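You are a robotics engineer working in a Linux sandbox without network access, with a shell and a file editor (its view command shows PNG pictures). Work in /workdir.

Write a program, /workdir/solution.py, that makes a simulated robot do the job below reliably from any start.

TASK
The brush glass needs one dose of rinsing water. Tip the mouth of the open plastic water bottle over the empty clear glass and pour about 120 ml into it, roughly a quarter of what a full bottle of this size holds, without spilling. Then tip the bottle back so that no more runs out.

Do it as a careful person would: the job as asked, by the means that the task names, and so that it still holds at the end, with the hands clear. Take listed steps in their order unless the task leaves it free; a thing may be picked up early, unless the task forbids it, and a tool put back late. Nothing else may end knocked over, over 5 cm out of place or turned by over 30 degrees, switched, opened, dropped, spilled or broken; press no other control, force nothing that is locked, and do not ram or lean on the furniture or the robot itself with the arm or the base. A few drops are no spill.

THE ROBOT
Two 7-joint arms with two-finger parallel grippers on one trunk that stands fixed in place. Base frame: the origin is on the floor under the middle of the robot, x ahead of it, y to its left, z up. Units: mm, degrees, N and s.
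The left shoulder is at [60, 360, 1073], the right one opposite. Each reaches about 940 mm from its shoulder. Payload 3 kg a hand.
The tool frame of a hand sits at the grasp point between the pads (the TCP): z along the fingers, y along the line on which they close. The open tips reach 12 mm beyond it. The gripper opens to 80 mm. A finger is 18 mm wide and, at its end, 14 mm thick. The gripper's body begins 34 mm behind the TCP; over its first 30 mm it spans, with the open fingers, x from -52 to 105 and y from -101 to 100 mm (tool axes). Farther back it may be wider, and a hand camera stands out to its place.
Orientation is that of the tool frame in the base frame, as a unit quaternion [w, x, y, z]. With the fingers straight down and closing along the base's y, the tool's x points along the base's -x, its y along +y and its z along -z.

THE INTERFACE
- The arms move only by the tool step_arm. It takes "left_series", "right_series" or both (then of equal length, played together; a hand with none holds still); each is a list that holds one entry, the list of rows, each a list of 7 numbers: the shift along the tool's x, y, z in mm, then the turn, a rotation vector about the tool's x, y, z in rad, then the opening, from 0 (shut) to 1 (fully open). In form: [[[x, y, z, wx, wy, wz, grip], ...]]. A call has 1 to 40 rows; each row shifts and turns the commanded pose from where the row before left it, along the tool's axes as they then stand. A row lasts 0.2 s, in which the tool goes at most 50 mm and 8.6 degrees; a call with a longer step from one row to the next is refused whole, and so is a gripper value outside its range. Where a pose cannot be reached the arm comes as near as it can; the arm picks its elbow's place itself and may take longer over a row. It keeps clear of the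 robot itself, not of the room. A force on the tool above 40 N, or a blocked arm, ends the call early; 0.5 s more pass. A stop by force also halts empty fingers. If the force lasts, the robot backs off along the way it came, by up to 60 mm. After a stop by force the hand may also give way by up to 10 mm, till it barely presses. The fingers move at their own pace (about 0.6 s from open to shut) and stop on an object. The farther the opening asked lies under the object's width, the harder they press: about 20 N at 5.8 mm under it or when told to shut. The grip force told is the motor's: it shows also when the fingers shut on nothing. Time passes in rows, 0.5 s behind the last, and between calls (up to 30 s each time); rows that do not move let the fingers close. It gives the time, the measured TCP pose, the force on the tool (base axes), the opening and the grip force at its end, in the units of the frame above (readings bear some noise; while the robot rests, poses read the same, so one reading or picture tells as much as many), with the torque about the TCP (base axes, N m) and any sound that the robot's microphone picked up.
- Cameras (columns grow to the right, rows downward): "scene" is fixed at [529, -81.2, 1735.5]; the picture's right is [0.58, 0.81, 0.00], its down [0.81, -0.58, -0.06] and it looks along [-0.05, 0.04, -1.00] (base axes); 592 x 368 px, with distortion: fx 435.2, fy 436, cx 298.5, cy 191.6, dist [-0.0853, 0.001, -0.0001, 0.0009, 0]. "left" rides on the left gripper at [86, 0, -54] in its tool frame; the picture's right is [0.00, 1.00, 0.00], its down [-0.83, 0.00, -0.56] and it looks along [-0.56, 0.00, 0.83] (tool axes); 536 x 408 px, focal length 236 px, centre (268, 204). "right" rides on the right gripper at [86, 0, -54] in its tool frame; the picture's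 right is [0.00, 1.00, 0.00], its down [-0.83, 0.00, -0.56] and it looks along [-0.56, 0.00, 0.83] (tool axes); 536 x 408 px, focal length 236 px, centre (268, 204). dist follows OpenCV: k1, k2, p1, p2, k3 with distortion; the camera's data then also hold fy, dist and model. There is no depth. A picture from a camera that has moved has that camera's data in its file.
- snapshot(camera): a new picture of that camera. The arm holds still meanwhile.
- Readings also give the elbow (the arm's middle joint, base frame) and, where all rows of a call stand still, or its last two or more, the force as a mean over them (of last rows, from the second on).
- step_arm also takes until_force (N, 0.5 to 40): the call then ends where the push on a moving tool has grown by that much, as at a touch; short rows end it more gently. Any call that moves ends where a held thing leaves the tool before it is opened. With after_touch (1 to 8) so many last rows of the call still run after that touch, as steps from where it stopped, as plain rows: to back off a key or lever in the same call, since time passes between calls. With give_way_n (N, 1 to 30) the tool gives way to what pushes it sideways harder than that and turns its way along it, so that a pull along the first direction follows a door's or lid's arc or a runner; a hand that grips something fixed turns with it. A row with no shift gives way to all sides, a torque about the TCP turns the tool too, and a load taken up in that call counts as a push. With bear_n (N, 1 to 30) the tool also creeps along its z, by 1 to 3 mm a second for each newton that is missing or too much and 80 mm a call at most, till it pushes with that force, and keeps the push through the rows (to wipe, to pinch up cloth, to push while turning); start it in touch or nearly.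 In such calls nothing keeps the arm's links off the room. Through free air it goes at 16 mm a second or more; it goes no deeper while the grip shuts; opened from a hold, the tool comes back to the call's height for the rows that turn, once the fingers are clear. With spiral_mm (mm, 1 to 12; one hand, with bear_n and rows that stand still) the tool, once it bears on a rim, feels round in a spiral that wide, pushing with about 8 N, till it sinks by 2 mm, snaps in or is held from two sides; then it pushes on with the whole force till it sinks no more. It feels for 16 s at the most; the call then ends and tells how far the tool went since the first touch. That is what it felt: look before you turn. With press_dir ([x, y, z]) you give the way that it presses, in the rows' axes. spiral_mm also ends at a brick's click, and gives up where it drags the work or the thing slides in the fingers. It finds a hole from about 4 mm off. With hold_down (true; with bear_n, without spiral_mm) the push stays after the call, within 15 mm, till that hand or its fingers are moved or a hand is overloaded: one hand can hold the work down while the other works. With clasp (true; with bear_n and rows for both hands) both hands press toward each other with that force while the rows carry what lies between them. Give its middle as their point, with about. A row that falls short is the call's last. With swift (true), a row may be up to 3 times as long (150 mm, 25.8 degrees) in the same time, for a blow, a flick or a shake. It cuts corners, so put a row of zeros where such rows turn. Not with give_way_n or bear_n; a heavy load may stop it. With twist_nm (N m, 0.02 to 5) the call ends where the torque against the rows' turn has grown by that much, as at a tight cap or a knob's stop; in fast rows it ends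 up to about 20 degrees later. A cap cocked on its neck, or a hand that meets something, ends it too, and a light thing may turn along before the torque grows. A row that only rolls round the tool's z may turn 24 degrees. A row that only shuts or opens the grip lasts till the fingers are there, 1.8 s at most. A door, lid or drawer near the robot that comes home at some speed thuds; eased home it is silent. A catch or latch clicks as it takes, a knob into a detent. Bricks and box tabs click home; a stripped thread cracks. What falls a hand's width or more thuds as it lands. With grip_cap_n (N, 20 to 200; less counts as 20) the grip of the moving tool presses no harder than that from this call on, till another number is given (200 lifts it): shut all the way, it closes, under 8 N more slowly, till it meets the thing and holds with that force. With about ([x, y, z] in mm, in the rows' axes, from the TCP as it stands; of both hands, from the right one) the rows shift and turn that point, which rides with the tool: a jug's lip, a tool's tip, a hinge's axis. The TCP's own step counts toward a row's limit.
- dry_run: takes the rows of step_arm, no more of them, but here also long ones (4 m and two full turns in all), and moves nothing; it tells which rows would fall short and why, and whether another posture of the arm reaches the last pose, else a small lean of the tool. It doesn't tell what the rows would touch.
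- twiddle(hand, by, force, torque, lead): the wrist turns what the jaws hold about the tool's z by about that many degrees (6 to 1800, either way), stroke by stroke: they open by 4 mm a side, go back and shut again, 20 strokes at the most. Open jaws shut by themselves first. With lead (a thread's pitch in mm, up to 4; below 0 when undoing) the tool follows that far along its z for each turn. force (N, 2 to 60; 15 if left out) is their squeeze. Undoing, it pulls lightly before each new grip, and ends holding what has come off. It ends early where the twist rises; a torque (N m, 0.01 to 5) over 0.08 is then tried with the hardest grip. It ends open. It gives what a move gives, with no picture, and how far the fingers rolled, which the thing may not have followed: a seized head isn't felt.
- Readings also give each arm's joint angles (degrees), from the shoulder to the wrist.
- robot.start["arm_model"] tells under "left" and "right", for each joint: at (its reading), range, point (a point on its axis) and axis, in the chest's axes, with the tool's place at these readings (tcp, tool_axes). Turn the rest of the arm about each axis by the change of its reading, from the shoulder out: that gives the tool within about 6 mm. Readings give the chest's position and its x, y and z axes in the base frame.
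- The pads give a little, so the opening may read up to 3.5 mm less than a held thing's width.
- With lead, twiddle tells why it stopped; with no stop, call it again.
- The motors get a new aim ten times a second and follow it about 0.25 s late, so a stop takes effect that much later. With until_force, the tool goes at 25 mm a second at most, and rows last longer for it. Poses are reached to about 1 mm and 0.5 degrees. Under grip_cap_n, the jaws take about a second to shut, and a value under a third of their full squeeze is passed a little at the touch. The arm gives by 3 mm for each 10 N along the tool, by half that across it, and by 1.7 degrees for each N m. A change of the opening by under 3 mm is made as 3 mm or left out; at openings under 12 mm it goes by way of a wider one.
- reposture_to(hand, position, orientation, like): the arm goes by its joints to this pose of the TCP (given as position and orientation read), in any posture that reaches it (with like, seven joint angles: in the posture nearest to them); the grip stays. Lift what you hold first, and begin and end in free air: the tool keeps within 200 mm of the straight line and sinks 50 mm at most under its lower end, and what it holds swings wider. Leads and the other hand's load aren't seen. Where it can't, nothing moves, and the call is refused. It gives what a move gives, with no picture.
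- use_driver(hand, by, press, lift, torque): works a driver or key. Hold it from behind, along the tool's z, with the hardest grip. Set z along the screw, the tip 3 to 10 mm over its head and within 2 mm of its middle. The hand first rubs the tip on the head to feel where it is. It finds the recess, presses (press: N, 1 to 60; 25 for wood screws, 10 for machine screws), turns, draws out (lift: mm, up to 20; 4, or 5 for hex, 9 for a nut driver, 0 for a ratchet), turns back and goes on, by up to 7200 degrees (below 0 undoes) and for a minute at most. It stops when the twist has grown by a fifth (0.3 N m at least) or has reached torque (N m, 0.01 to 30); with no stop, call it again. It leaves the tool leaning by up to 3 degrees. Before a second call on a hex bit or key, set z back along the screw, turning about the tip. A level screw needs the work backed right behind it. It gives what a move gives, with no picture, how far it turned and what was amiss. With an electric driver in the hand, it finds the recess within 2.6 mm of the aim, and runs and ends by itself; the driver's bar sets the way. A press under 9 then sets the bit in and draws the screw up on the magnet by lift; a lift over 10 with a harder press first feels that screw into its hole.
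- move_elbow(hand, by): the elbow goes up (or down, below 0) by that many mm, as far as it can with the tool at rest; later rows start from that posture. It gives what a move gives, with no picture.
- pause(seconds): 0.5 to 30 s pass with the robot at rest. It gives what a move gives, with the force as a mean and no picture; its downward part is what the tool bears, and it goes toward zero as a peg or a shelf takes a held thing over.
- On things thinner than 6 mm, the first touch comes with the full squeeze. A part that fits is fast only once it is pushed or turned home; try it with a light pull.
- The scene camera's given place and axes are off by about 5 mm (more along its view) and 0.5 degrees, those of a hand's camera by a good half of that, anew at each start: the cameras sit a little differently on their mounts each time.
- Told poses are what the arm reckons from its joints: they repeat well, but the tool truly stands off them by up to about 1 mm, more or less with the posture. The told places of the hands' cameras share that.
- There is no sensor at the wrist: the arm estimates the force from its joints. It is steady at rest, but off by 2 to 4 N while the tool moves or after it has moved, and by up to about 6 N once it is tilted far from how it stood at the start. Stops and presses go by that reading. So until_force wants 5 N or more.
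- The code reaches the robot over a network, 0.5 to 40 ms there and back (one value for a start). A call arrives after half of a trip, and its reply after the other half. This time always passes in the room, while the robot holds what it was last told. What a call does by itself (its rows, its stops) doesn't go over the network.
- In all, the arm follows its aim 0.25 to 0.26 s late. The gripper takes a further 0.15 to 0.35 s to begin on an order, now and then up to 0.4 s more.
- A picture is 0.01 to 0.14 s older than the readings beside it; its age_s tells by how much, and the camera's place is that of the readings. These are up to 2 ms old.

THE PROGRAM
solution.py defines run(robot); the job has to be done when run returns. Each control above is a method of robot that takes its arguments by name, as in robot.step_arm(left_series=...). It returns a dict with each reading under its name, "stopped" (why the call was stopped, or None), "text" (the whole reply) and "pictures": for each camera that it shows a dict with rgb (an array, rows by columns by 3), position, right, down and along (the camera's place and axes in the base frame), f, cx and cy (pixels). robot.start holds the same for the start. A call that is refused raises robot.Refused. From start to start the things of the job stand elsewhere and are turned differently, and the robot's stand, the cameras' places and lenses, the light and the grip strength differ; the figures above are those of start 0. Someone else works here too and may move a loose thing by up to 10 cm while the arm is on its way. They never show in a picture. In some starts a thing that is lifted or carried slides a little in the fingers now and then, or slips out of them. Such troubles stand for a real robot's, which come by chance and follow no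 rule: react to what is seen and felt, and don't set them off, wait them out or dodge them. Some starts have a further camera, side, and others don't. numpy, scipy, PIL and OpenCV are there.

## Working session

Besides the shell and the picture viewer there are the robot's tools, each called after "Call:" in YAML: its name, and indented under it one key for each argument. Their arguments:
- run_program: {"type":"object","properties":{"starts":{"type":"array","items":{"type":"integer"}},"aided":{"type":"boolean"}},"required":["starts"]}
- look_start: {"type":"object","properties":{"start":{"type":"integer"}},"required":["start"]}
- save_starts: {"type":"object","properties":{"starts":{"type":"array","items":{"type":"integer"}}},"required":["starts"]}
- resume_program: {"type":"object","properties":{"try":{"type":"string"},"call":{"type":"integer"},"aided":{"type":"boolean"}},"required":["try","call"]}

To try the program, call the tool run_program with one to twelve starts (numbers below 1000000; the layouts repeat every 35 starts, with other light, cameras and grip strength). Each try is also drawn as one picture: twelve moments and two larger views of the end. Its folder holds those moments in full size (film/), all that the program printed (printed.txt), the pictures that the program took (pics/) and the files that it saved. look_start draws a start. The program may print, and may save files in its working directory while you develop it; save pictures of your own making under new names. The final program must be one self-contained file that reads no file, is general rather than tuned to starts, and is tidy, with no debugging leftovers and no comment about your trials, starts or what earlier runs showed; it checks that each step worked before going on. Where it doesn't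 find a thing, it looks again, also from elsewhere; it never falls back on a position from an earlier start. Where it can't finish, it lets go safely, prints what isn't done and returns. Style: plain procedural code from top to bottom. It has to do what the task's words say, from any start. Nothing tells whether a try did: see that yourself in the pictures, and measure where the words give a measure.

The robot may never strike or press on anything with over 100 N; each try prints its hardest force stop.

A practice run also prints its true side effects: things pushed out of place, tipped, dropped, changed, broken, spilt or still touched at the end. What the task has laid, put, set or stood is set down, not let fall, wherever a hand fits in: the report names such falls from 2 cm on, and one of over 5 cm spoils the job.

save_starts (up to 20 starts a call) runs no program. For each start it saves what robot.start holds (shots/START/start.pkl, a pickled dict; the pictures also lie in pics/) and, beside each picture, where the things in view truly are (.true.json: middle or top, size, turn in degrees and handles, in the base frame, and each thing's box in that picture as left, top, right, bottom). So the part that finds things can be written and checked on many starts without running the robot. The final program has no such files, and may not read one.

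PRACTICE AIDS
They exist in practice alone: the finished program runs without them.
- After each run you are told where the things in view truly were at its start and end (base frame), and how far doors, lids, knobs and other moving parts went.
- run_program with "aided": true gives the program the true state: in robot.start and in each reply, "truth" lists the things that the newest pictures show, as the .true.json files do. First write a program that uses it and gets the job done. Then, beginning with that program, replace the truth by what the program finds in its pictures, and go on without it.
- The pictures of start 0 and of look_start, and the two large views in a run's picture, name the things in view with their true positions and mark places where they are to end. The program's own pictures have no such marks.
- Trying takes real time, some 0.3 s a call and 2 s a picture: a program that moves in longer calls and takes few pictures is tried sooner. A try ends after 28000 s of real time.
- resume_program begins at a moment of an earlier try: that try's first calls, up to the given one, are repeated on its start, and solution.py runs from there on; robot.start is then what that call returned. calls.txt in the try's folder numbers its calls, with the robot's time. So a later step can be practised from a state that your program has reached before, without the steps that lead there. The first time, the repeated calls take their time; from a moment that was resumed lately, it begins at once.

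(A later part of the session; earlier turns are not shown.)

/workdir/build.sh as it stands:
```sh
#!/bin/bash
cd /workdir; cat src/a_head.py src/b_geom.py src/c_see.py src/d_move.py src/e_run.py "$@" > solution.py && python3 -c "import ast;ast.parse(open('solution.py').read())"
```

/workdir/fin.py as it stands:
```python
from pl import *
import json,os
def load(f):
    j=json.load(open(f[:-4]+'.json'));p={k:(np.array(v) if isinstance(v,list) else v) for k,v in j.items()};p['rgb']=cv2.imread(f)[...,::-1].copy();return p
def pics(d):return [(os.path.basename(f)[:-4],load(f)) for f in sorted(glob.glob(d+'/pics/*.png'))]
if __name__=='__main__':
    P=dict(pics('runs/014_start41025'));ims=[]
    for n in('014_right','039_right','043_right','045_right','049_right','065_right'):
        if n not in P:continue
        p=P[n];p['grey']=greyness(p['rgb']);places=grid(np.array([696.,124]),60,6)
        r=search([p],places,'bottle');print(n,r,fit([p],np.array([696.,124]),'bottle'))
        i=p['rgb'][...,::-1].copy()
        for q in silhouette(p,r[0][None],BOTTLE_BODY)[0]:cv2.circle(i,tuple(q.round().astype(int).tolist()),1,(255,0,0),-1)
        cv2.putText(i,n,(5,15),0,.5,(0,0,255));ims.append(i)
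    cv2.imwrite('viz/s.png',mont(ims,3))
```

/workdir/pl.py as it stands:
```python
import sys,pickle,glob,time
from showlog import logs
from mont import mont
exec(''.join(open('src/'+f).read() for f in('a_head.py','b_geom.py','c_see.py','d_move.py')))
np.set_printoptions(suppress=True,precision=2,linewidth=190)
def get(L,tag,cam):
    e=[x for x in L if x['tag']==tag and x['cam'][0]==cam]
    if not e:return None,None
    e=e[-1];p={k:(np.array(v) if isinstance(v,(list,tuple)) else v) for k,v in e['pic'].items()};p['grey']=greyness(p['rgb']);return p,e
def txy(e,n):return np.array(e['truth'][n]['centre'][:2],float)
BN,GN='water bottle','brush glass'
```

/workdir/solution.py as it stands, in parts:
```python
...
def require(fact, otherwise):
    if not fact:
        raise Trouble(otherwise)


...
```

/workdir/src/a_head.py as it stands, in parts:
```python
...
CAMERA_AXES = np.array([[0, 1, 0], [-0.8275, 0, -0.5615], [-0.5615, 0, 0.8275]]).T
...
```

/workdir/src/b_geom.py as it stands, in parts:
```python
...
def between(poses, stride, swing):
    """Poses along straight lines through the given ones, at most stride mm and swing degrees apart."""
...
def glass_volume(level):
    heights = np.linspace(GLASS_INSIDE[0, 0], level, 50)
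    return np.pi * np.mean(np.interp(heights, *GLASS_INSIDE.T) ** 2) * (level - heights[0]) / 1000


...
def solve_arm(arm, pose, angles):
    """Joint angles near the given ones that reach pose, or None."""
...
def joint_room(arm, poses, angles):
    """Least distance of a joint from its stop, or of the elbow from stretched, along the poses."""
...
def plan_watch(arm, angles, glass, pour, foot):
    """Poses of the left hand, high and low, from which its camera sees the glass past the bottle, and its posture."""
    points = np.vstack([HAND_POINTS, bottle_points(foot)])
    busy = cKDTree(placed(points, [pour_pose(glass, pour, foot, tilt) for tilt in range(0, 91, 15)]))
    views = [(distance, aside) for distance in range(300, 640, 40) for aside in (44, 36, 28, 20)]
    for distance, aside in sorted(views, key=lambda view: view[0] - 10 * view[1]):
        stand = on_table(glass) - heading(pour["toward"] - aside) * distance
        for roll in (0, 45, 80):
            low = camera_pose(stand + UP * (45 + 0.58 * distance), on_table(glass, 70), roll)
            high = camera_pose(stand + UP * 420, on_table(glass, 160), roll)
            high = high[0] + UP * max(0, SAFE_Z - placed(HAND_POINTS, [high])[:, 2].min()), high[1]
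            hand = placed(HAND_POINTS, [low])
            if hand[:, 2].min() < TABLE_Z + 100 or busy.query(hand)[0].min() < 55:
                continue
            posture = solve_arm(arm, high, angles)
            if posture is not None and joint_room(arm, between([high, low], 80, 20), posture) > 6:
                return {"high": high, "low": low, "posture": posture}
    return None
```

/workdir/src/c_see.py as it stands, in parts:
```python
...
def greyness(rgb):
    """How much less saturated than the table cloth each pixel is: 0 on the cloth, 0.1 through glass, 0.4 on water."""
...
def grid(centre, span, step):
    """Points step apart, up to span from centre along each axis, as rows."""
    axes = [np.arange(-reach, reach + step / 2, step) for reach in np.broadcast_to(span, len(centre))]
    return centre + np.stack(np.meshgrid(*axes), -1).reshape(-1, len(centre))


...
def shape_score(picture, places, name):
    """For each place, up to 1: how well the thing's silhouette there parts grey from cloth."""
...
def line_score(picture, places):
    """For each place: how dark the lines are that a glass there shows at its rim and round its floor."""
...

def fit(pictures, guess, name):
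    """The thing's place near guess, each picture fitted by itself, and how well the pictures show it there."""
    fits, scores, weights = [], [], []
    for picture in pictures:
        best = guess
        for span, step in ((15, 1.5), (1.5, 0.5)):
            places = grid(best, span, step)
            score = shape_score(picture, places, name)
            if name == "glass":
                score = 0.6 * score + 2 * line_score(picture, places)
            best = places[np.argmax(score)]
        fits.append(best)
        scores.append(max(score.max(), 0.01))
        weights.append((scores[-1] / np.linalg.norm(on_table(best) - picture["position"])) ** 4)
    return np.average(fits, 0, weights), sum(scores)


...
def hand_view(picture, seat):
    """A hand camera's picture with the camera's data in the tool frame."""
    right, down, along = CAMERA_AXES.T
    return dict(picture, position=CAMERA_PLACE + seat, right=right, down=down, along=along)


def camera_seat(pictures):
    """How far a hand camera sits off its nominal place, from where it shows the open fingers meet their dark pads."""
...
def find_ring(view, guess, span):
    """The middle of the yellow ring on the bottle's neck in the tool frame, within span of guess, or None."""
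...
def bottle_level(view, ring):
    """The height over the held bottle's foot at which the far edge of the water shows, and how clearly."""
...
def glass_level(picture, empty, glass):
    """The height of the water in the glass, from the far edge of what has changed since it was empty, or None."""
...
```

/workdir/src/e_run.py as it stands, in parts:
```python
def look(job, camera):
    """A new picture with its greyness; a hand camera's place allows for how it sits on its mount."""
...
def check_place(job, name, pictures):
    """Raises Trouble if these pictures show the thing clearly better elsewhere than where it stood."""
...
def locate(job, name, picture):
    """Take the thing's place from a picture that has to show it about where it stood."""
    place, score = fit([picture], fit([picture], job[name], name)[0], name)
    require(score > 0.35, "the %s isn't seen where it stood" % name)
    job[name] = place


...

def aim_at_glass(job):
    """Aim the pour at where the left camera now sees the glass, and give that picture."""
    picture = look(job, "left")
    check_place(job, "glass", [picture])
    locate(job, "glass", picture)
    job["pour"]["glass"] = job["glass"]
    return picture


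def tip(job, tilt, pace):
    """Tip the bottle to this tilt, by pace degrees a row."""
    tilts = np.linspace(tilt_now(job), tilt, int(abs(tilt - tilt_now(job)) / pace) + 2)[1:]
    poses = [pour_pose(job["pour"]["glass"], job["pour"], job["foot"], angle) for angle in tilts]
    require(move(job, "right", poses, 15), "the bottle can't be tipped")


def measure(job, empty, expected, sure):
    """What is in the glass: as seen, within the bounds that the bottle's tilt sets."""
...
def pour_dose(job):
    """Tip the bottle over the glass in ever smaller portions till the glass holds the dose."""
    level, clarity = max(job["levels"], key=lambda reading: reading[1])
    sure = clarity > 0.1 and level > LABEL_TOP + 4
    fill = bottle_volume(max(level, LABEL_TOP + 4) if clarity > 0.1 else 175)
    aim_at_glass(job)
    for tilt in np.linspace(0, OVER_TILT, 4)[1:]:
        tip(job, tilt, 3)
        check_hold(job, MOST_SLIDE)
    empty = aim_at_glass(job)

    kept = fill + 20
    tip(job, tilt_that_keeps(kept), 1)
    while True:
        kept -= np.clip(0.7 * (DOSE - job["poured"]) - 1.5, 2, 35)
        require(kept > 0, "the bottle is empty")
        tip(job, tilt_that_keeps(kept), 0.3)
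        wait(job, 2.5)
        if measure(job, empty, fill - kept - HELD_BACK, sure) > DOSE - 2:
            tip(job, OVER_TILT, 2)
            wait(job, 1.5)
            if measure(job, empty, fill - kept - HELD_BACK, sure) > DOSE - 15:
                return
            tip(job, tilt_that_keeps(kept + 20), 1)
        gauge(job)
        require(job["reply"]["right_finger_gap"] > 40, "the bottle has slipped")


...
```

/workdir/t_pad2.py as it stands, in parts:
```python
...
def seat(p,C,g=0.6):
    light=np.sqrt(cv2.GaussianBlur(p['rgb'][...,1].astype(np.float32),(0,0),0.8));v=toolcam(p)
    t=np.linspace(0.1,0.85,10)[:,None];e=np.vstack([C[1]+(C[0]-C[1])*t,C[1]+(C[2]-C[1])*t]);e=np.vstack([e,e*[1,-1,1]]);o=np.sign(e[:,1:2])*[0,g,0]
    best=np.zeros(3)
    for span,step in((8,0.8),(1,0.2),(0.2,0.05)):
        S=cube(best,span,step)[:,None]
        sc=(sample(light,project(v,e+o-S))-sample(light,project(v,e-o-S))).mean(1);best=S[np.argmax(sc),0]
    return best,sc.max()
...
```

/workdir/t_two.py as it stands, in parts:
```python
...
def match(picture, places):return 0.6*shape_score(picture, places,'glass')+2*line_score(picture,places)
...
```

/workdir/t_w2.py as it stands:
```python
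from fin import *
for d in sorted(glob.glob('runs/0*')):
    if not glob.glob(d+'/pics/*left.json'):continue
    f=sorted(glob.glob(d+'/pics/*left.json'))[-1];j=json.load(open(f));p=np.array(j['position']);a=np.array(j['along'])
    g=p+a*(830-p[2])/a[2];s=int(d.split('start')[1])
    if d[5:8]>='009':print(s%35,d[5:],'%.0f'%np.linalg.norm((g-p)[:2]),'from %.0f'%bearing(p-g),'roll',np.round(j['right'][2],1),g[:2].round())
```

```bash
cd /workdir && cp solution.py final_candidate_2.py.txt && python3 - <<'E'
import re
def sub(f,a,b):
    s=open(f).read();assert s.count(a)==1,(f,a);open(f,'w').write(s.replace(a,b))
sub('src/b_geom.py','''            posture = solve_arm(arm, high, angles)
            if posture is not None and joint_room(arm, between([high, low], 80, 20), posture) > 6:
                return {"high": high, "low": low, "posture": posture}
''','''            for seed in (angles, arm["at"]):
                posture = solve_arm(arm, high, seed)
                if posture is not None and joint_room(arm, between([high, low], 80, 20), posture) > 6:
                    return {"high": high, "low": low, "posture": posture}
''')
sub('src/c_see.py','''def fit(pictures, guess, name):''','''def match(picture, places, name):
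    """For each place: how well the picture shows the thing there, by all its signs."""
    score = shape_score(picture, places, name)
    return 0.6 * score + 2 * line_score(picture, places) if name == "glass" else score


def fit(pictures, guess, name):''')
sub('src/c_see.py','''            score = shape_score(picture, places, name)
            if name == "glass":
                score = 0.6 * score + 2 * line_score(picture, places)
            best''','''            score = match(picture, places, name)
            best''')
sub('src/e_run.py','require(score > 0.35, "the %s isn','require(score > 0.3, "the %s isn')
sub('src/e_run.py','''def aim_at_glass(job):
    """Aim the pour at where the left camera now sees the glass, and give that picture."""
    picture = look(job, "left")
    check_place(job, "glass", [picture])
    locate(job, "glass", picture)
    job["pour"]["glass"] = job["glass"]
    return picture
''','''def aim_at_glass(job):
    """Aim the pour at where the left camera sees the glass."""
    picture = look(job, "left")
    check_place(job, "glass", [picture])
    locate(job, "glass", picture)
    job["pour"]["glass"] = job["glass"]


def aim_again(job):
    """Give a picture of the empty glass. The tipped bottle hides a part, so only a near or clearly better fit counts."""
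    picture = look(job, "left")
    check_place(job, "glass", [picture])
    place, score = fit([picture], fit([picture], job["glass"], "glass")[0], "glass")
    if np.linalg.norm(place - job["glass"]) < 6 or score > match(picture, grid(job["glass"], 3, 1), "glass").max() + 0.1:
        job["glass"] = job["pour"]["glass"] = place
    return picture
''')
sub('src/e_run.py','    empty = aim_at_glass(job)\n','    empty = aim_again(job)\n')
E
./build.sh; awk 'length>120{print FILENAME": "FNR": "length}' solution.py
```

```text
solution.py: 743: 121
solution.py: 747: 121
```

```bash
cd /workdir && python3 - <<'E'
def sub(f,a,b):
    s=open(f).read();assert s.count(a)==1,(f,a);open(f,'w').write(s.replace(a,b))
sub('src/e_run.py','''    """Give a picture of the empty glass. The tipped bottle hides a part, so only a near or clearly better fit counts."""''',
'''    """Give a picture of the empty glass. The bottle now hides a part: only a near or clearly better fit counts."""''')
sub('src/e_run.py','''    if np.linalg.norm(place - job["glass"]) < 6 or score > match(picture, grid(job["glass"], 3, 1), "glass").max() + 0.1:
''','''    needed = match(picture, grid(job["glass"], 3, 1), "glass").max() + 0.1
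    if np.linalg.norm(place - job["glass"]) < 6 or score > needed:
''')
E
./build.sh; awk 'length>120{print FILENAME": "FNR": "length}' solution.py; python3 -m pyflakes solution.py 2>&1 | head; wc -l solution.py
```

```text
python3.13: No module named pyflakes
877 solution.py
```

Call:
run_program:
  starts: [80515,80550,80522,80526,80529,80517,80534,80513,80500,80508,80520,80531]

```text
start 80515: the program ran to its end; ended at 120 s after 134 calls; force stops 0; side effects: none; picture: runs/018_start80515/film.png
truly, at the start (base frame, mm): water bottle middle [566.0, 18.0, 866.0], turned 60.0 degrees; brush glass middle [892.0, -422.0, 806.0], turned -127.0 degrees; lid middle [523.0, 99.0, 766.0], turned -45.0 degrees
truly, at the end (base frame, mm): water bottle middle [567.0, 17.0, 866.0], turned 60.0 degrees; brush glass middle [892.0, -422.0, 806.0], turned -127.0 degrees; lid middle [523.0, 99.0, 766.0], turned -45.0 degrees
truly, parts that move: sharpener crank turns from 0 (shut) to 360 (open) degrees: 0 at the start, 0 to 0 on the way, 0 at the end; eraser case lid turns from 0 (shut) to 120 (open) degrees: -0 at the start, -0 to -0 on the way, -0 at the end; plain ear cup turns from 0 (shut) to 95 (open) degrees: 0 at the start, 0 to 0 on the way, 0 at the end; keyed ear cup turns from 0 (shut) to 95 (open) degrees: 0 at the start, 0 to 0 on the way, 0 at the end
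Poured about 127 ml and put the bottle down.

start 80550: the program ran to its end; ended at 117 s after 134 calls; force stops 0; side effects: none; picture: runs/018_start80550/film.png
truly, at the start (base frame, mm): water bottle middle [566.0, 18.0, 866.0], turned 60.0 degrees; brush glass middle [892.0, -422.0, 806.0], turned -127.0 degrees; lid middle [523.0, 99.0, 766.0], turned -45.0 degrees
truly, at the end (base frame, mm): water bottle middle [565.0, 18.0, 866.0], turned 55.0 degrees; brush glass middle [892.0, -422.0, 806.0], turned -127.0 degrees; lid middle [523.0, 99.0, 766.0], turned -45.0 degrees
truly, parts that move: sharpener crank turns from 0 (shut) to 360 (open) degrees: 0 at the start, 0 to 0 on the way, 0 at the end; eraser case lid turns from 0 (shut) to 120 (open) degrees: -0 at the start, -0 to -0 on the way, -0 at the end; plain ear cup turns from 0 (shut) to 95 (open) degrees: 0 at the start, 0 to 0 on the way, 0 at the end; keyed ear cup turns from 0 (shut) to 95 (open) degrees: 0 at the start, 0 to 0 on the way, 0 at the end
Poured about 125 ml and put the bottle down.

start 80522: the program ran to its end; ended at 110 s after 135 calls; force stops 0; side effects: none; picture: runs/018_start80522/film.png
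truly, at the start (base frame, mm): water bottle middle [412.0, 202.0, 866.0], turned 34.0 degrees; brush glass middle [811.0, -231.0, 806.0], turned 59.0 degrees; lid middle [523.0, 170.0, 766.0], turned -45.0 degrees; sharpener crank middle [539.0, 522.0, 811.0], turned to 0.0 degrees (shut 0.0, open 360.0); shavings tray middle [602.0, 459.0, 783.0], turned -45.0 degrees
truly, at the end (base frame, mm): water bottle middle [413.0, 202.0, 866.0], turned 34.0 degrees; brush glass middle [811.0, -231.0, 806.0], turned 59.0 degrees; lid middle [523.0, 170.0, 766.0], turned -45.0 degrees
truly, parts that move: sharpener crank turns from 0 (shut) to 360 (open) degrees: 0 at the start, 0 to 0 on the way, 0 at the end; eraser case lid turns from 0 (shut) to 120 (open) degrees: -0 at the start, -0 to -0 on the way, -0 at the end; plain ear cup turns from 0 (shut) to 95 (open) degrees: 0 at the start, 0 to 0 on the way, 0 at the end
Poured about 120 ml and put the bottle down.

start 80526: the program ran to its end; ended at 93 s after 99 calls; force stops 0; side effects: none; picture: runs/018_start80526/film.png
truly, at the start (base frame, mm): water bottle middle [375.0, 96.0, 866.0], turned 56.0 degrees; brush glass middle [583.0, -95.0, 806.0], turned -102.0 degrees; lid middle [488.0, 135.0, 766.0], turned -45.0 degrees; shavings tray middle [566.0, 423.0, 783.0], turned -45.0 degrees; sharpener crank middle [504.0, 486.0, 811.0], turned to 0.0 degrees (shut 0.0, open 360.0); sponge middle [714.0, 502.0, 776.0]
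truly, at the end (base frame, mm): water bottle middle [376.0, 96.0, 866.0], turned 57.0 degrees; brush glass middle [583.0, -95.0, 806.0], turned -102.0 degrees; lid middle [488.0, 135.0, 766.0], turned -45.0 degrees
truly, parts that move: sharpener crank turns from 0 (shut) to 360 (open) degrees: 0 at the start, 0 to 0 on the way, 0 at the end
Poured about 128 ml and put the bottle down.

start 80529: the program ran to its end; ended at 109 s after 124 calls; force stops 0; side effects: none; picture: runs/018_start80529/film.png
truly, at the start (base frame, mm): water bottle middle [504.0, -5.0, 866.0], turned 96.0 degrees; brush glass middle [903.0, -306.0, 806.0], turned -154.0 degrees; lid middle [559.0, 64.0, 766.0], turned -45.0 degrees
truly, at the end (base frame, mm): water bottle middle [506.0, -6.0, 866.0], turned 94.0 degrees; brush glass middle [903.0, -306.0, 806.0], turned -154.0 degrees; lid middle [559.0, 64.0, 766.0], turned -45.0 degrees; eraser case lid middle [1073.0, 55.0, 787.0], turned to -0.0 degrees (shut 0.0, open 120.0)
truly, parts that move: sharpener crank turns from 0 (shut) to 360 (open) degrees: 0 at the start, 0 to 0 on the way, 0 at the end; eraser case lid turns from 0 (shut) to 120 (open) degrees: -0 at the start, -0 to -0 on the way, -0 at the end; plain ear cup turns from 0 (shut) to 95 (open) degrees: 0 at the start, 0 to 0 on the way, 0 at the end; keyed ear cup turns from 0 (shut) to 95 (open) degrees: 0 at the start, 0 to 0 on the way, 0 at the end
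Poured about 111 ml and put the bottle down.

start 80517: the program ran to its end; ended at 101 s after 104 calls; force stops 0; side effects: none; picture: runs/018_start80517/film.png
truly, at the start (base frame, mm): water bottle middle [670.0, -91.0, 866.0], turned 91.0 degrees; brush glass middle [934.0, -190.0, 806.0], turned 6.0 degrees; lid middle [559.0, 134.0, 766.0], turned -45.0 degrees
truly, at the end (base frame, mm): water bottle middle [671.0, -92.0, 866.0], turned 91.0 degrees; brush glass middle [934.0, -190.0, 806.0], turned 6.0 degrees; eraser case lid middle [1073.0, 126.0, 787.0], turned to -0.0 degrees (shut 0.0, open 120.0); eraser case middle [1075.0, 127.0, 773.0], turned -45.0 degrees
truly, parts that move: eraser case lid turns from 0 (shut) to 120 (open) degrees: -0 at the start, -0 to -0 on the way, -0 at the end; plain ear cup turns from 0 (shut) to 95 (open) degrees: 0 at the start, 0 to 0 on the way, 0 at the end; keyed ear cup turns from 0 (shut) to 95 (open) degrees: 0 at the start, 0 to 0 on the way, 0 at the end
Poured about 121 ml and put the bottle down.

start 80534: the program ran to its end; ended at 109 s after 124 calls; force stops 0; side effects: none; picture: runs/018_start80534/film.png
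truly, at the start (base frame, mm): water bottle middle [607.0, 129.0, 866.0], turned 125.0 degrees; brush glass middle [962.0, -214.0, 806.0], turned 171.0 degrees; sharpener crank middle [575.0, 415.0, 811.0], turned to 0.0 degrees (shut 0.0, open 360.0); shavings tray middle [637.0, 353.0, 783.0], turned -45.0 degrees; lid middle [559.0, 64.0, 766.0], turned -45.0 degrees
truly, at the end (base frame, mm): water bottle middle [606.0, 128.0, 866.0], turned 125.0 degrees; brush glass middle [962.0, -214.0, 806.0], turned 171.0 degrees; lid middle [559.0, 64.0, 766.0], turned -45.0 degrees; eraser case lid middle [1073.0, 55.0, 787.0], turned to -0.0 degrees (shut 0.0, open 120.0); eraser case middle [1075.0, 57.0, 773.0], turned -45.0 degrees; white block eraser middle [1100.0, 209.0, 770.0], turned -39.0 degrees
truly, parts that move: sharpener crank turns from 0 (shut) to 360 (open) degrees: 0 at the start, 0 to 0 on the way, 0 at the end; eraser case lid turns from 0 (shut) to 120 (open) degrees: -0 at the start, -0 to -0 on the way, -0 at the end; plain ear cup turns from 0 (shut) to 95 (open) degrees: 0 at the start, 0 to 0 on the way, 0 at the end; keyed ear cup turns from 0 (shut) to 95 (open) degrees: 0 at the start, 0 to 0 on the way, 0 at the end
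Poured about 123 ml and put the bottle down.

start 80513: the program ran to its end; ended at 106 s after 113 calls; force stops 0; side effects: none; picture: runs/018_start80513/film.png
truly, at the start (base frame, mm): water bottle middle [699.0, 53.0, 866.0], turned -90.0 degrees; brush glass middle [918.0, -225.0, 806.0], turned -112.0 degrees; sharpener crank middle [575.0, 415.0, 811.0], turned to 0.0 degrees (shut 0.0, open 360.0); shavings tray middle [637.0, 353.0, 783.0], turned -45.0 degrees; lid middle [559.0, 64.0, 766.0], turned -45.0 degrees
truly, at the end (base frame, mm): water bottle middle [699.0, 52.0, 866.0], turned -90.0 degrees; brush glass middle [918.0, -225.0, 806.0], turned -112.0 degrees; lid middle [559.0, 64.0, 766.0], turned -45.0 degrees; eraser case lid middle [1073.0, 55.0, 787.0], turned to -0.0 degrees (shut 0.0, open 120.0); eraser case middle [1075.0, 57.0, 773.0], turned -45.0 degrees
truly, parts that move: sharpener crank turns from 0 (shut) to 360 (open) degrees: 0 at the start, 0 to 0 on the way, 0 at the end; eraser case lid turns from 0 (shut) to 120 (open) degrees: -0 at the start, -0 to -0 on the way, -0 at the end; plain ear cup turns from 0 (shut) to 95 (open) degrees: 0 at the start, 0 to 0 on the way, 0 at the end; keyed ear cup turns from 0 (shut) to 95 (open) degrees: 0 at the start, 0 to 0 on the way, 0 at the end
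Poured about 112 ml and put the bottle down.

start 80500: the program ran to its end; ended at 89 s after 89 calls; force stops 0; side effects: none; picture: runs/018_start80500/film.png
truly, at the start (base frame, mm): water bottle middle [510.0, -37.0, 866.0], turned 62.0 degrees; brush glass middle [683.0, -100.0, 806.0], turned -105.0 degrees; shavings tray middle [602.0, 388.0, 783.0], turned -45.0 degrees; sharpener crank middle [539.0, 451.0, 811.0], turned to 0.0 degrees (shut 0.0, open 360.0); lid middle [523.0, 99.0, 766.0], turned -45.0 degrees; sponge middle [749.0, 467.0, 776.0]
truly, at the end (base frame, mm): water bottle middle [510.0, -38.0, 866.0], turned 62.0 degrees; brush glass middle [683.0, -100.0, 806.0], turned -105.0 degrees; lid middle [523.0, 99.0, 766.0], turned -45.0 degrees
truly, parts that move: sharpener crank turns from 0 (shut) to 360 (open) degrees: 0 at the start, 0 to 0 on the way, 0 at the end
Poured about 124 ml and put the bottle down.

start 80508: the program ran to its end; ended at 133 s after 142 calls; force stops 0; side effects: none; picture: runs/018_start80508/film.png
truly, at the start (base frame, mm): water bottle middle [646.0, 248.0, 866.0], turned 135.0 degrees; brush glass middle [849.0, 27.0, 806.0], turned 14.0 degrees; sharpener crank middle [610.0, 522.0, 811.0], turned to 0.0 degrees (shut 0.0, open 360.0); lid middle [594.0, 170.0, 766.0], turned -45.0 degrees; shavings tray middle [672.0, 459.0, 783.0], turned -45.0 degrees
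truly, at the end (base frame, mm): water bottle middle [647.0, 247.0, 866.0], turned 121.0 degrees; brush glass middle [849.0, 27.0, 806.0], turned 14.0 degrees; lid middle [594.0, 170.0, 766.0], turned -45.0 degrees
truly, parts that move: sharpener crank turns from 0 (shut) to 360 (open) degrees: 0 at the start, 0 to 0 on the way, 0 at the end; eraser case lid turns from 0 (shut) to 120 (open) degrees: -0 at the start, -0 to -0 on the way, -0 at the end
Stopped: the bottle has slid in the fingers
Poured about 117 ml and put the bottle down.

start 80520: the program ran to its end; ended at 93 s after 95 calls; force stops 0; side effects: none; picture: runs/018_start80520/film.png
truly, at the start (base frame, mm): water bottle middle [546.0, 112.0, 866.0], turned 72.0 degrees; brush glass middle [823.0, 4.0, 806.0], turned -3.0 degrees; lid middle [594.0, 170.0, 766.0], turned -45.0 degrees; sharpener crank middle [610.0, 521.0, 811.0], turned to 0.0 degrees (shut 0.0, open 360.0); shavings tray middle [672.0, 459.0, 783.0], turned -45.0 degrees
truly, at the end (base frame, mm): water bottle middle [545.0, 112.0, 866.0], turned 71.0 degrees; brush glass middle [823.0, 4.0, 806.0], turned -3.0 degrees
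truly, parts that move: sharpener crank turns from 0 (shut) to 360 (open) degrees: 0 at the start, 0 to 0 on the way, 0 at the end; eraser case lid turns from 0 (shut) to 120 (open) degrees: -0 at the start, -0 to -0 on the way, -0 at the end
Poured about 116 ml and put the bottle down.

start 80531: the program ran to its end; ended at 100 s after 109 calls; force stops 0; side effects: none; picture: runs/018_start80531/film.png
truly, at the start (base frame, mm): water bottle middle [705.0, 29.0, 866.0], turned -69.0 degrees; brush glass middle [862.0, -275.0, 806.0], turned 51.0 degrees; lid middle [559.0, 64.0, 766.0], turned -45.0 degrees; shavings tray middle [637.0, 353.0, 783.0], turned -45.0 degrees; sharpener crank middle [575.0, 415.0, 811.0], turned to 0.0 degrees (shut 0.0, open 360.0); sponge middle [785.0, 432.0, 776.0]
truly, at the end (base frame, mm): water bottle middle [705.0, 30.0, 866.0], turned -73.0 degrees; brush glass middle [862.0, -275.0, 806.0], turned 51.0 degrees; lid middle [559.0, 64.0, 766.0], turned -45.0 degrees
truly, parts that move: sharpener crank turns from 0 (shut) to 360 (open) degrees: 0 at the start, 0 to 0 on the way, 0 at the end; eraser case lid turns from 0 (shut) to 120 (open) degrees: -0 at the start, -0 to -0 on the way, -0 at the end; plain ear cup turns from 0 (shut) to 95 (open) degrees: 0 at the start, 0 to 0 on the way, 0 at the end
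Poured about 121 ml and put the bottle down.
```

```bash
cd /workdir && python3 fin_dose.py '018_*'; echo; python3 t_w2.py | grep 018_ | sort -n; cmp solution.py runs/018_start80515/solution.py && echo same
```

```text
80500  124 126 [ 684. -104.] | 80508  117 116 [847.  31.] | 80513  112 114 [ 919. -225.] | 80515  127 134 [ 894. -418.] | 80517  121 120 [ 934. -190.] | 80520  116 118 [820.   9.] | 80522  120 125 [ 810. -220.] | 80526  128 136 [581. -94.] | 80529  111 111 [ 904. -302.] | 80531  121 120 [ 863. -271.] | 80534  123 125 [ 963. -214.] | 80550  125 126 [ 896. -424.] | 
0 018_start80500 300 from 110 roll -0.0 [ 683. -101.]
8 018_start80508 302 from 107 roll 0.0 [849.  24.]
13 018_start80513 297 from 90 roll 0.9 [ 918. -221.]
15 018_start80515 381 from 92 roll 0.9 [ 892. -424.]
15 018_start80550 380 from 92 roll 0.9 [ 895. -426.]
17 018_start80517 298 from 92 roll 0.9 [ 936. -190.]
20 018_start80520 299 from 114 roll 0.0 [820.   7.]
22 018_start80522 298 from 98 roll 0.6 [ 809. -229.]
26 018_start80526 304 from 101 roll 0.0 [582. -99.]
29 018_start80529 297 from 91 roll 0.9 [ 897. -307.]
31 018_start80531 299 from 94 roll 0.6 [ 859. -274.]
34 018_start80534 338 from 91 roll 0.9 [ 961. -213.]
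same
```

View /workdir/viz/s.png

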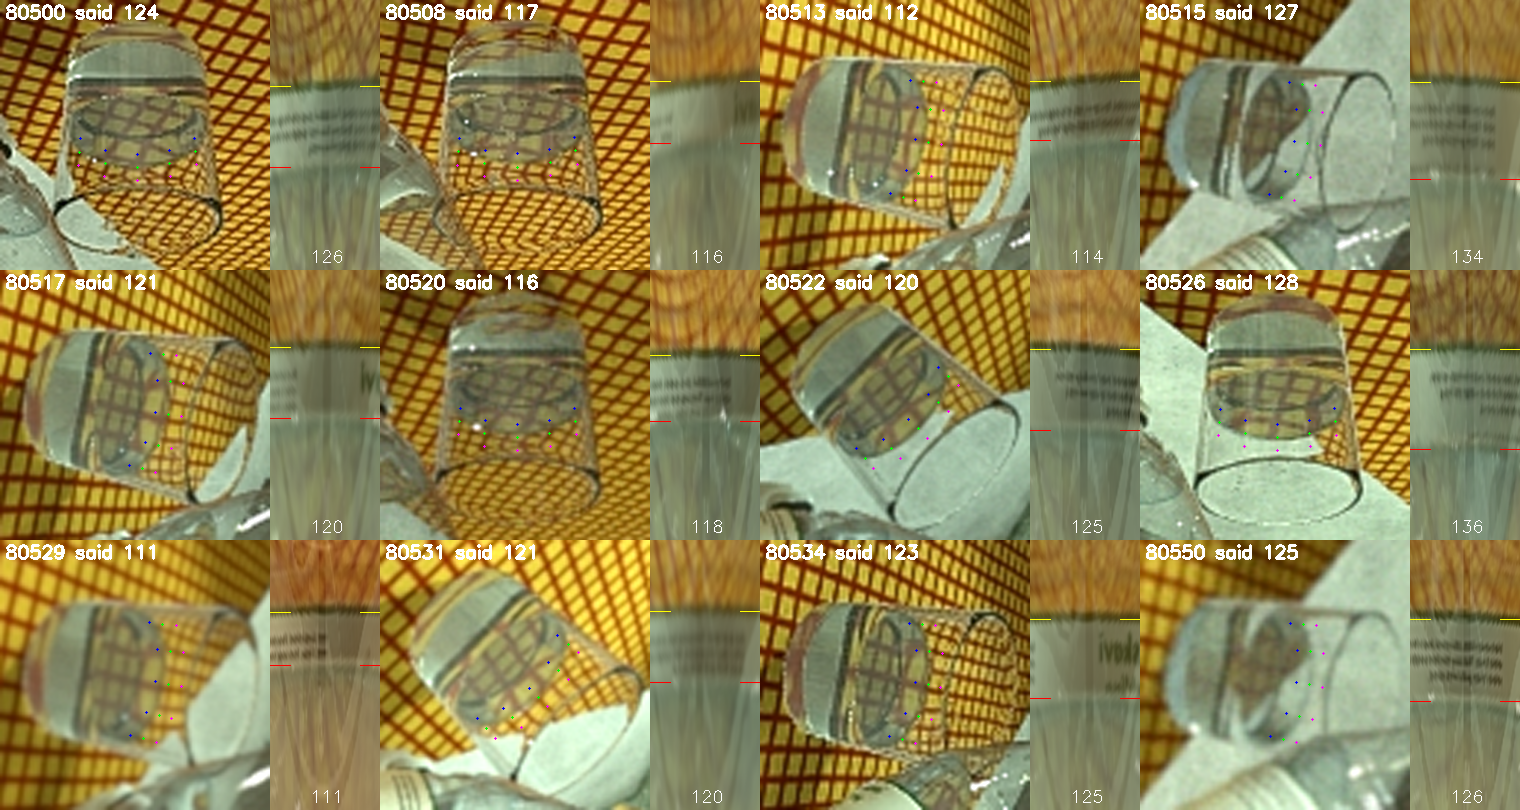

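View /workdir/runs/018_start80508/film.png

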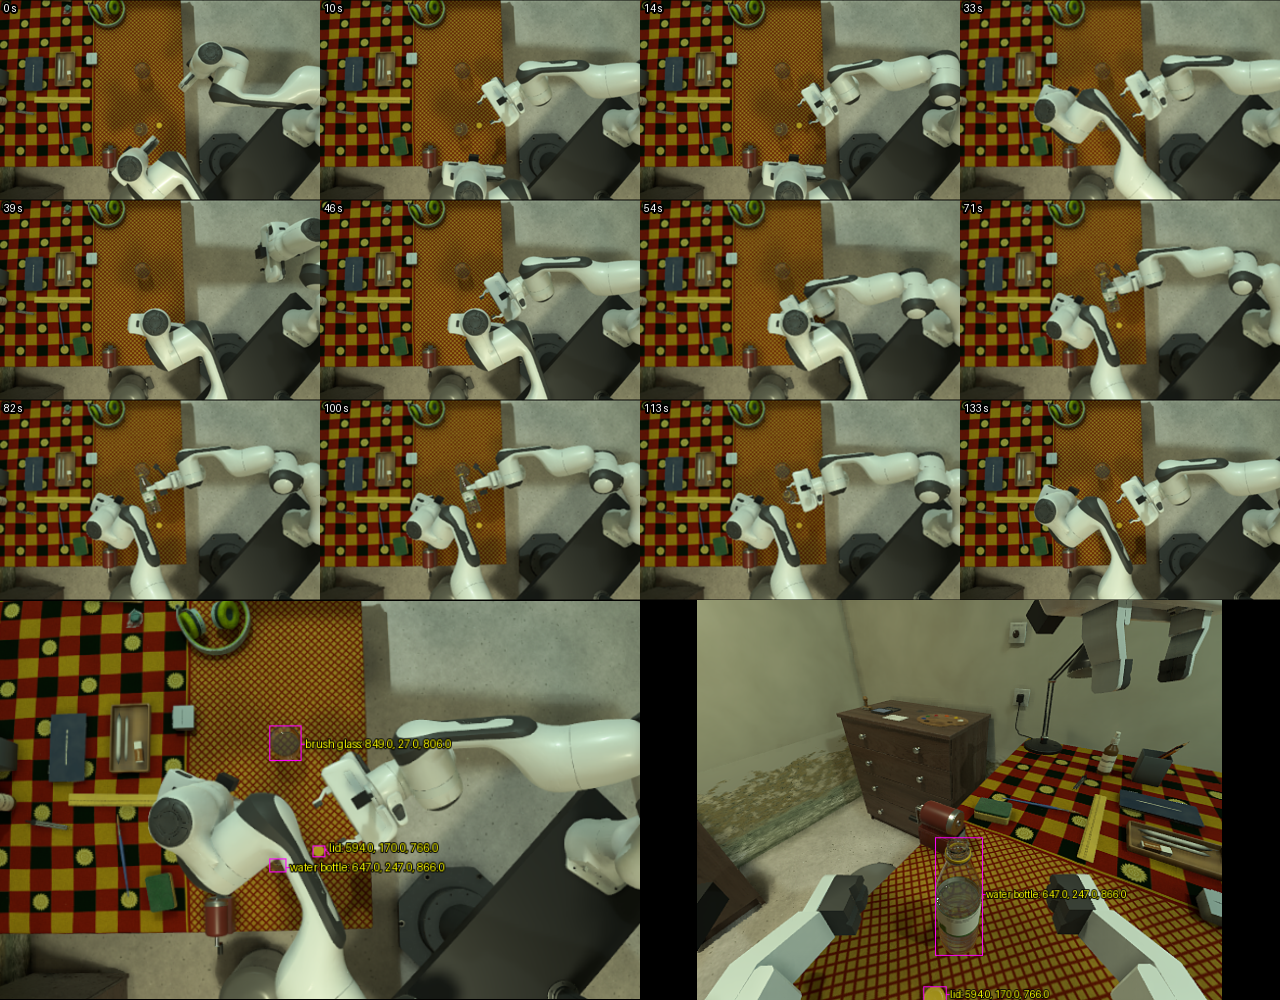

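```bash
cd /workdir && cat > t_seq.py <<'E'
import sys
from fin import *
def axes(p):return np.column_stack([p['right'],p['down'],p['along']])@CAMERA_AXES.T
for d in sorted(glob.glob('runs/'+sys.argv[1])):
    P=pics(d);D=dict(P);seat={h:camera_seat([D['000_'+h],[p for n,p in P if n.endswith(h)][1]]) for h in('left','right')}
    k=max(i for i,(n,p) in enumerate(P) if n.endswith('left'));last=P[k][1]
    same=[]
    for i in range(k,-1,-1):
        n,p=P[i]
        if n.endswith('left'):
            if np.linalg.norm(p['position']-last['position'])>1:break
            nx=P[i+1][1] if P[i+1][0].endswith('right') else None
            same.insert(0,(p,np.degrees(np.arccos(axes(nx)[2,0])) if nx is not None else np.nan))
    for p,t in same:p['position']=p['position']+axes(p)@seat['left']
    for p,t in same[:2]:p['grey']=greyness(p['rgb'])
    e=same[0][0];g=(e['position']+e['along']*(830-e['position'][2])/e['along'][2])[:2]
    g1,s1=fit([e],fit([e],g,'glass')[0],'glass');g2,s2=fit([same[1][0]],fit([same[1][0]],g1,'glass')[0],'glass')
    R=[p for n,p in P if n.endswith('right')]
    lv=[]
    for p in R:
        if axes(p)[2,0]>.999 and len(lv)<4:
            p['grey']=greyness(p['rgb']);v=hand_view(p,seat['right']);r=find_ring(v,np.array([71,0,4.]),(18,3,3))
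            if r is not None and r[0]>70:lv.append(bottle_level(v,r))
    print(d[9:],'fill %.1f'%max(lv,key=lambda x:x[1])[0],'shift %.1f'%np.linalg.norm(g1-g2),' '.join('%.1f:%s'%(t,round(glass_volume(l)) if (l:=glass_level(p,same[1][0],g2)) else None) for p,t in same[2:]))
E
python3 t_seq.py '018_*'
```

```text
start80500 fill 141.0 shift 0.0 77.4:None 79.7:34 81.1:59 82.8:88 83.8:109 nan:129 66.1:124
start80508 fill 142.2 shift 1.1 77.0:None 79.3:28 81.1:60 82.6:89 83.7:112 nan:120 66.0:116
start80513 fill 140.5 shift 0.0 79.1:27 81.1:56 82.6:88 83.7:110 83.7:115 nan:123 66.0:112
start80515 fill 139.5 shift 0.0 77.1:None 79.3:24 81.0:58 82.5:89 83.4:111 nan:125 65.9:127
start80517 fill 142.0 shift 0.0 77.3:None 79.4:32 81.1:61 82.8:94 83.4:116 nan:127 66.1:121
start80520 fill 142.0 shift 0.5 77.4:None 79.4:31 81.2:71 82.7:98 nan:122 66.0:116
start80522 fill 139.5 shift 2.5 77.3:4 79.5:39 81.1:72 82.7:101 nan:121 66.2:120
start80526 fill 140.0 shift 0.5 77.4:4 79.5:32 81.3:63 82.8:90 83.6:116 nan:129 66.5:128
start80529 fill 140.8 shift 0.5 76.9:None 79.2:29 81.1:62 82.6:93 83.2:110 nan:121 66.1:111
start80531 fill 140.2 shift 1.1 77.2:None 79.5:29 81.1:60 82.6:89 83.6:110 nan:126 66.1:121
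start80534 fill 140.0 shift 0.7 79.1:30 81.0:59 82.6:90 83.4:111 nan:127 66.3:123
start80550 fill 139.2 shift 1.0 77.1:None 79.4:26 80.9:61 82.5:91 83.3:110 nan:126 66.0:125
```

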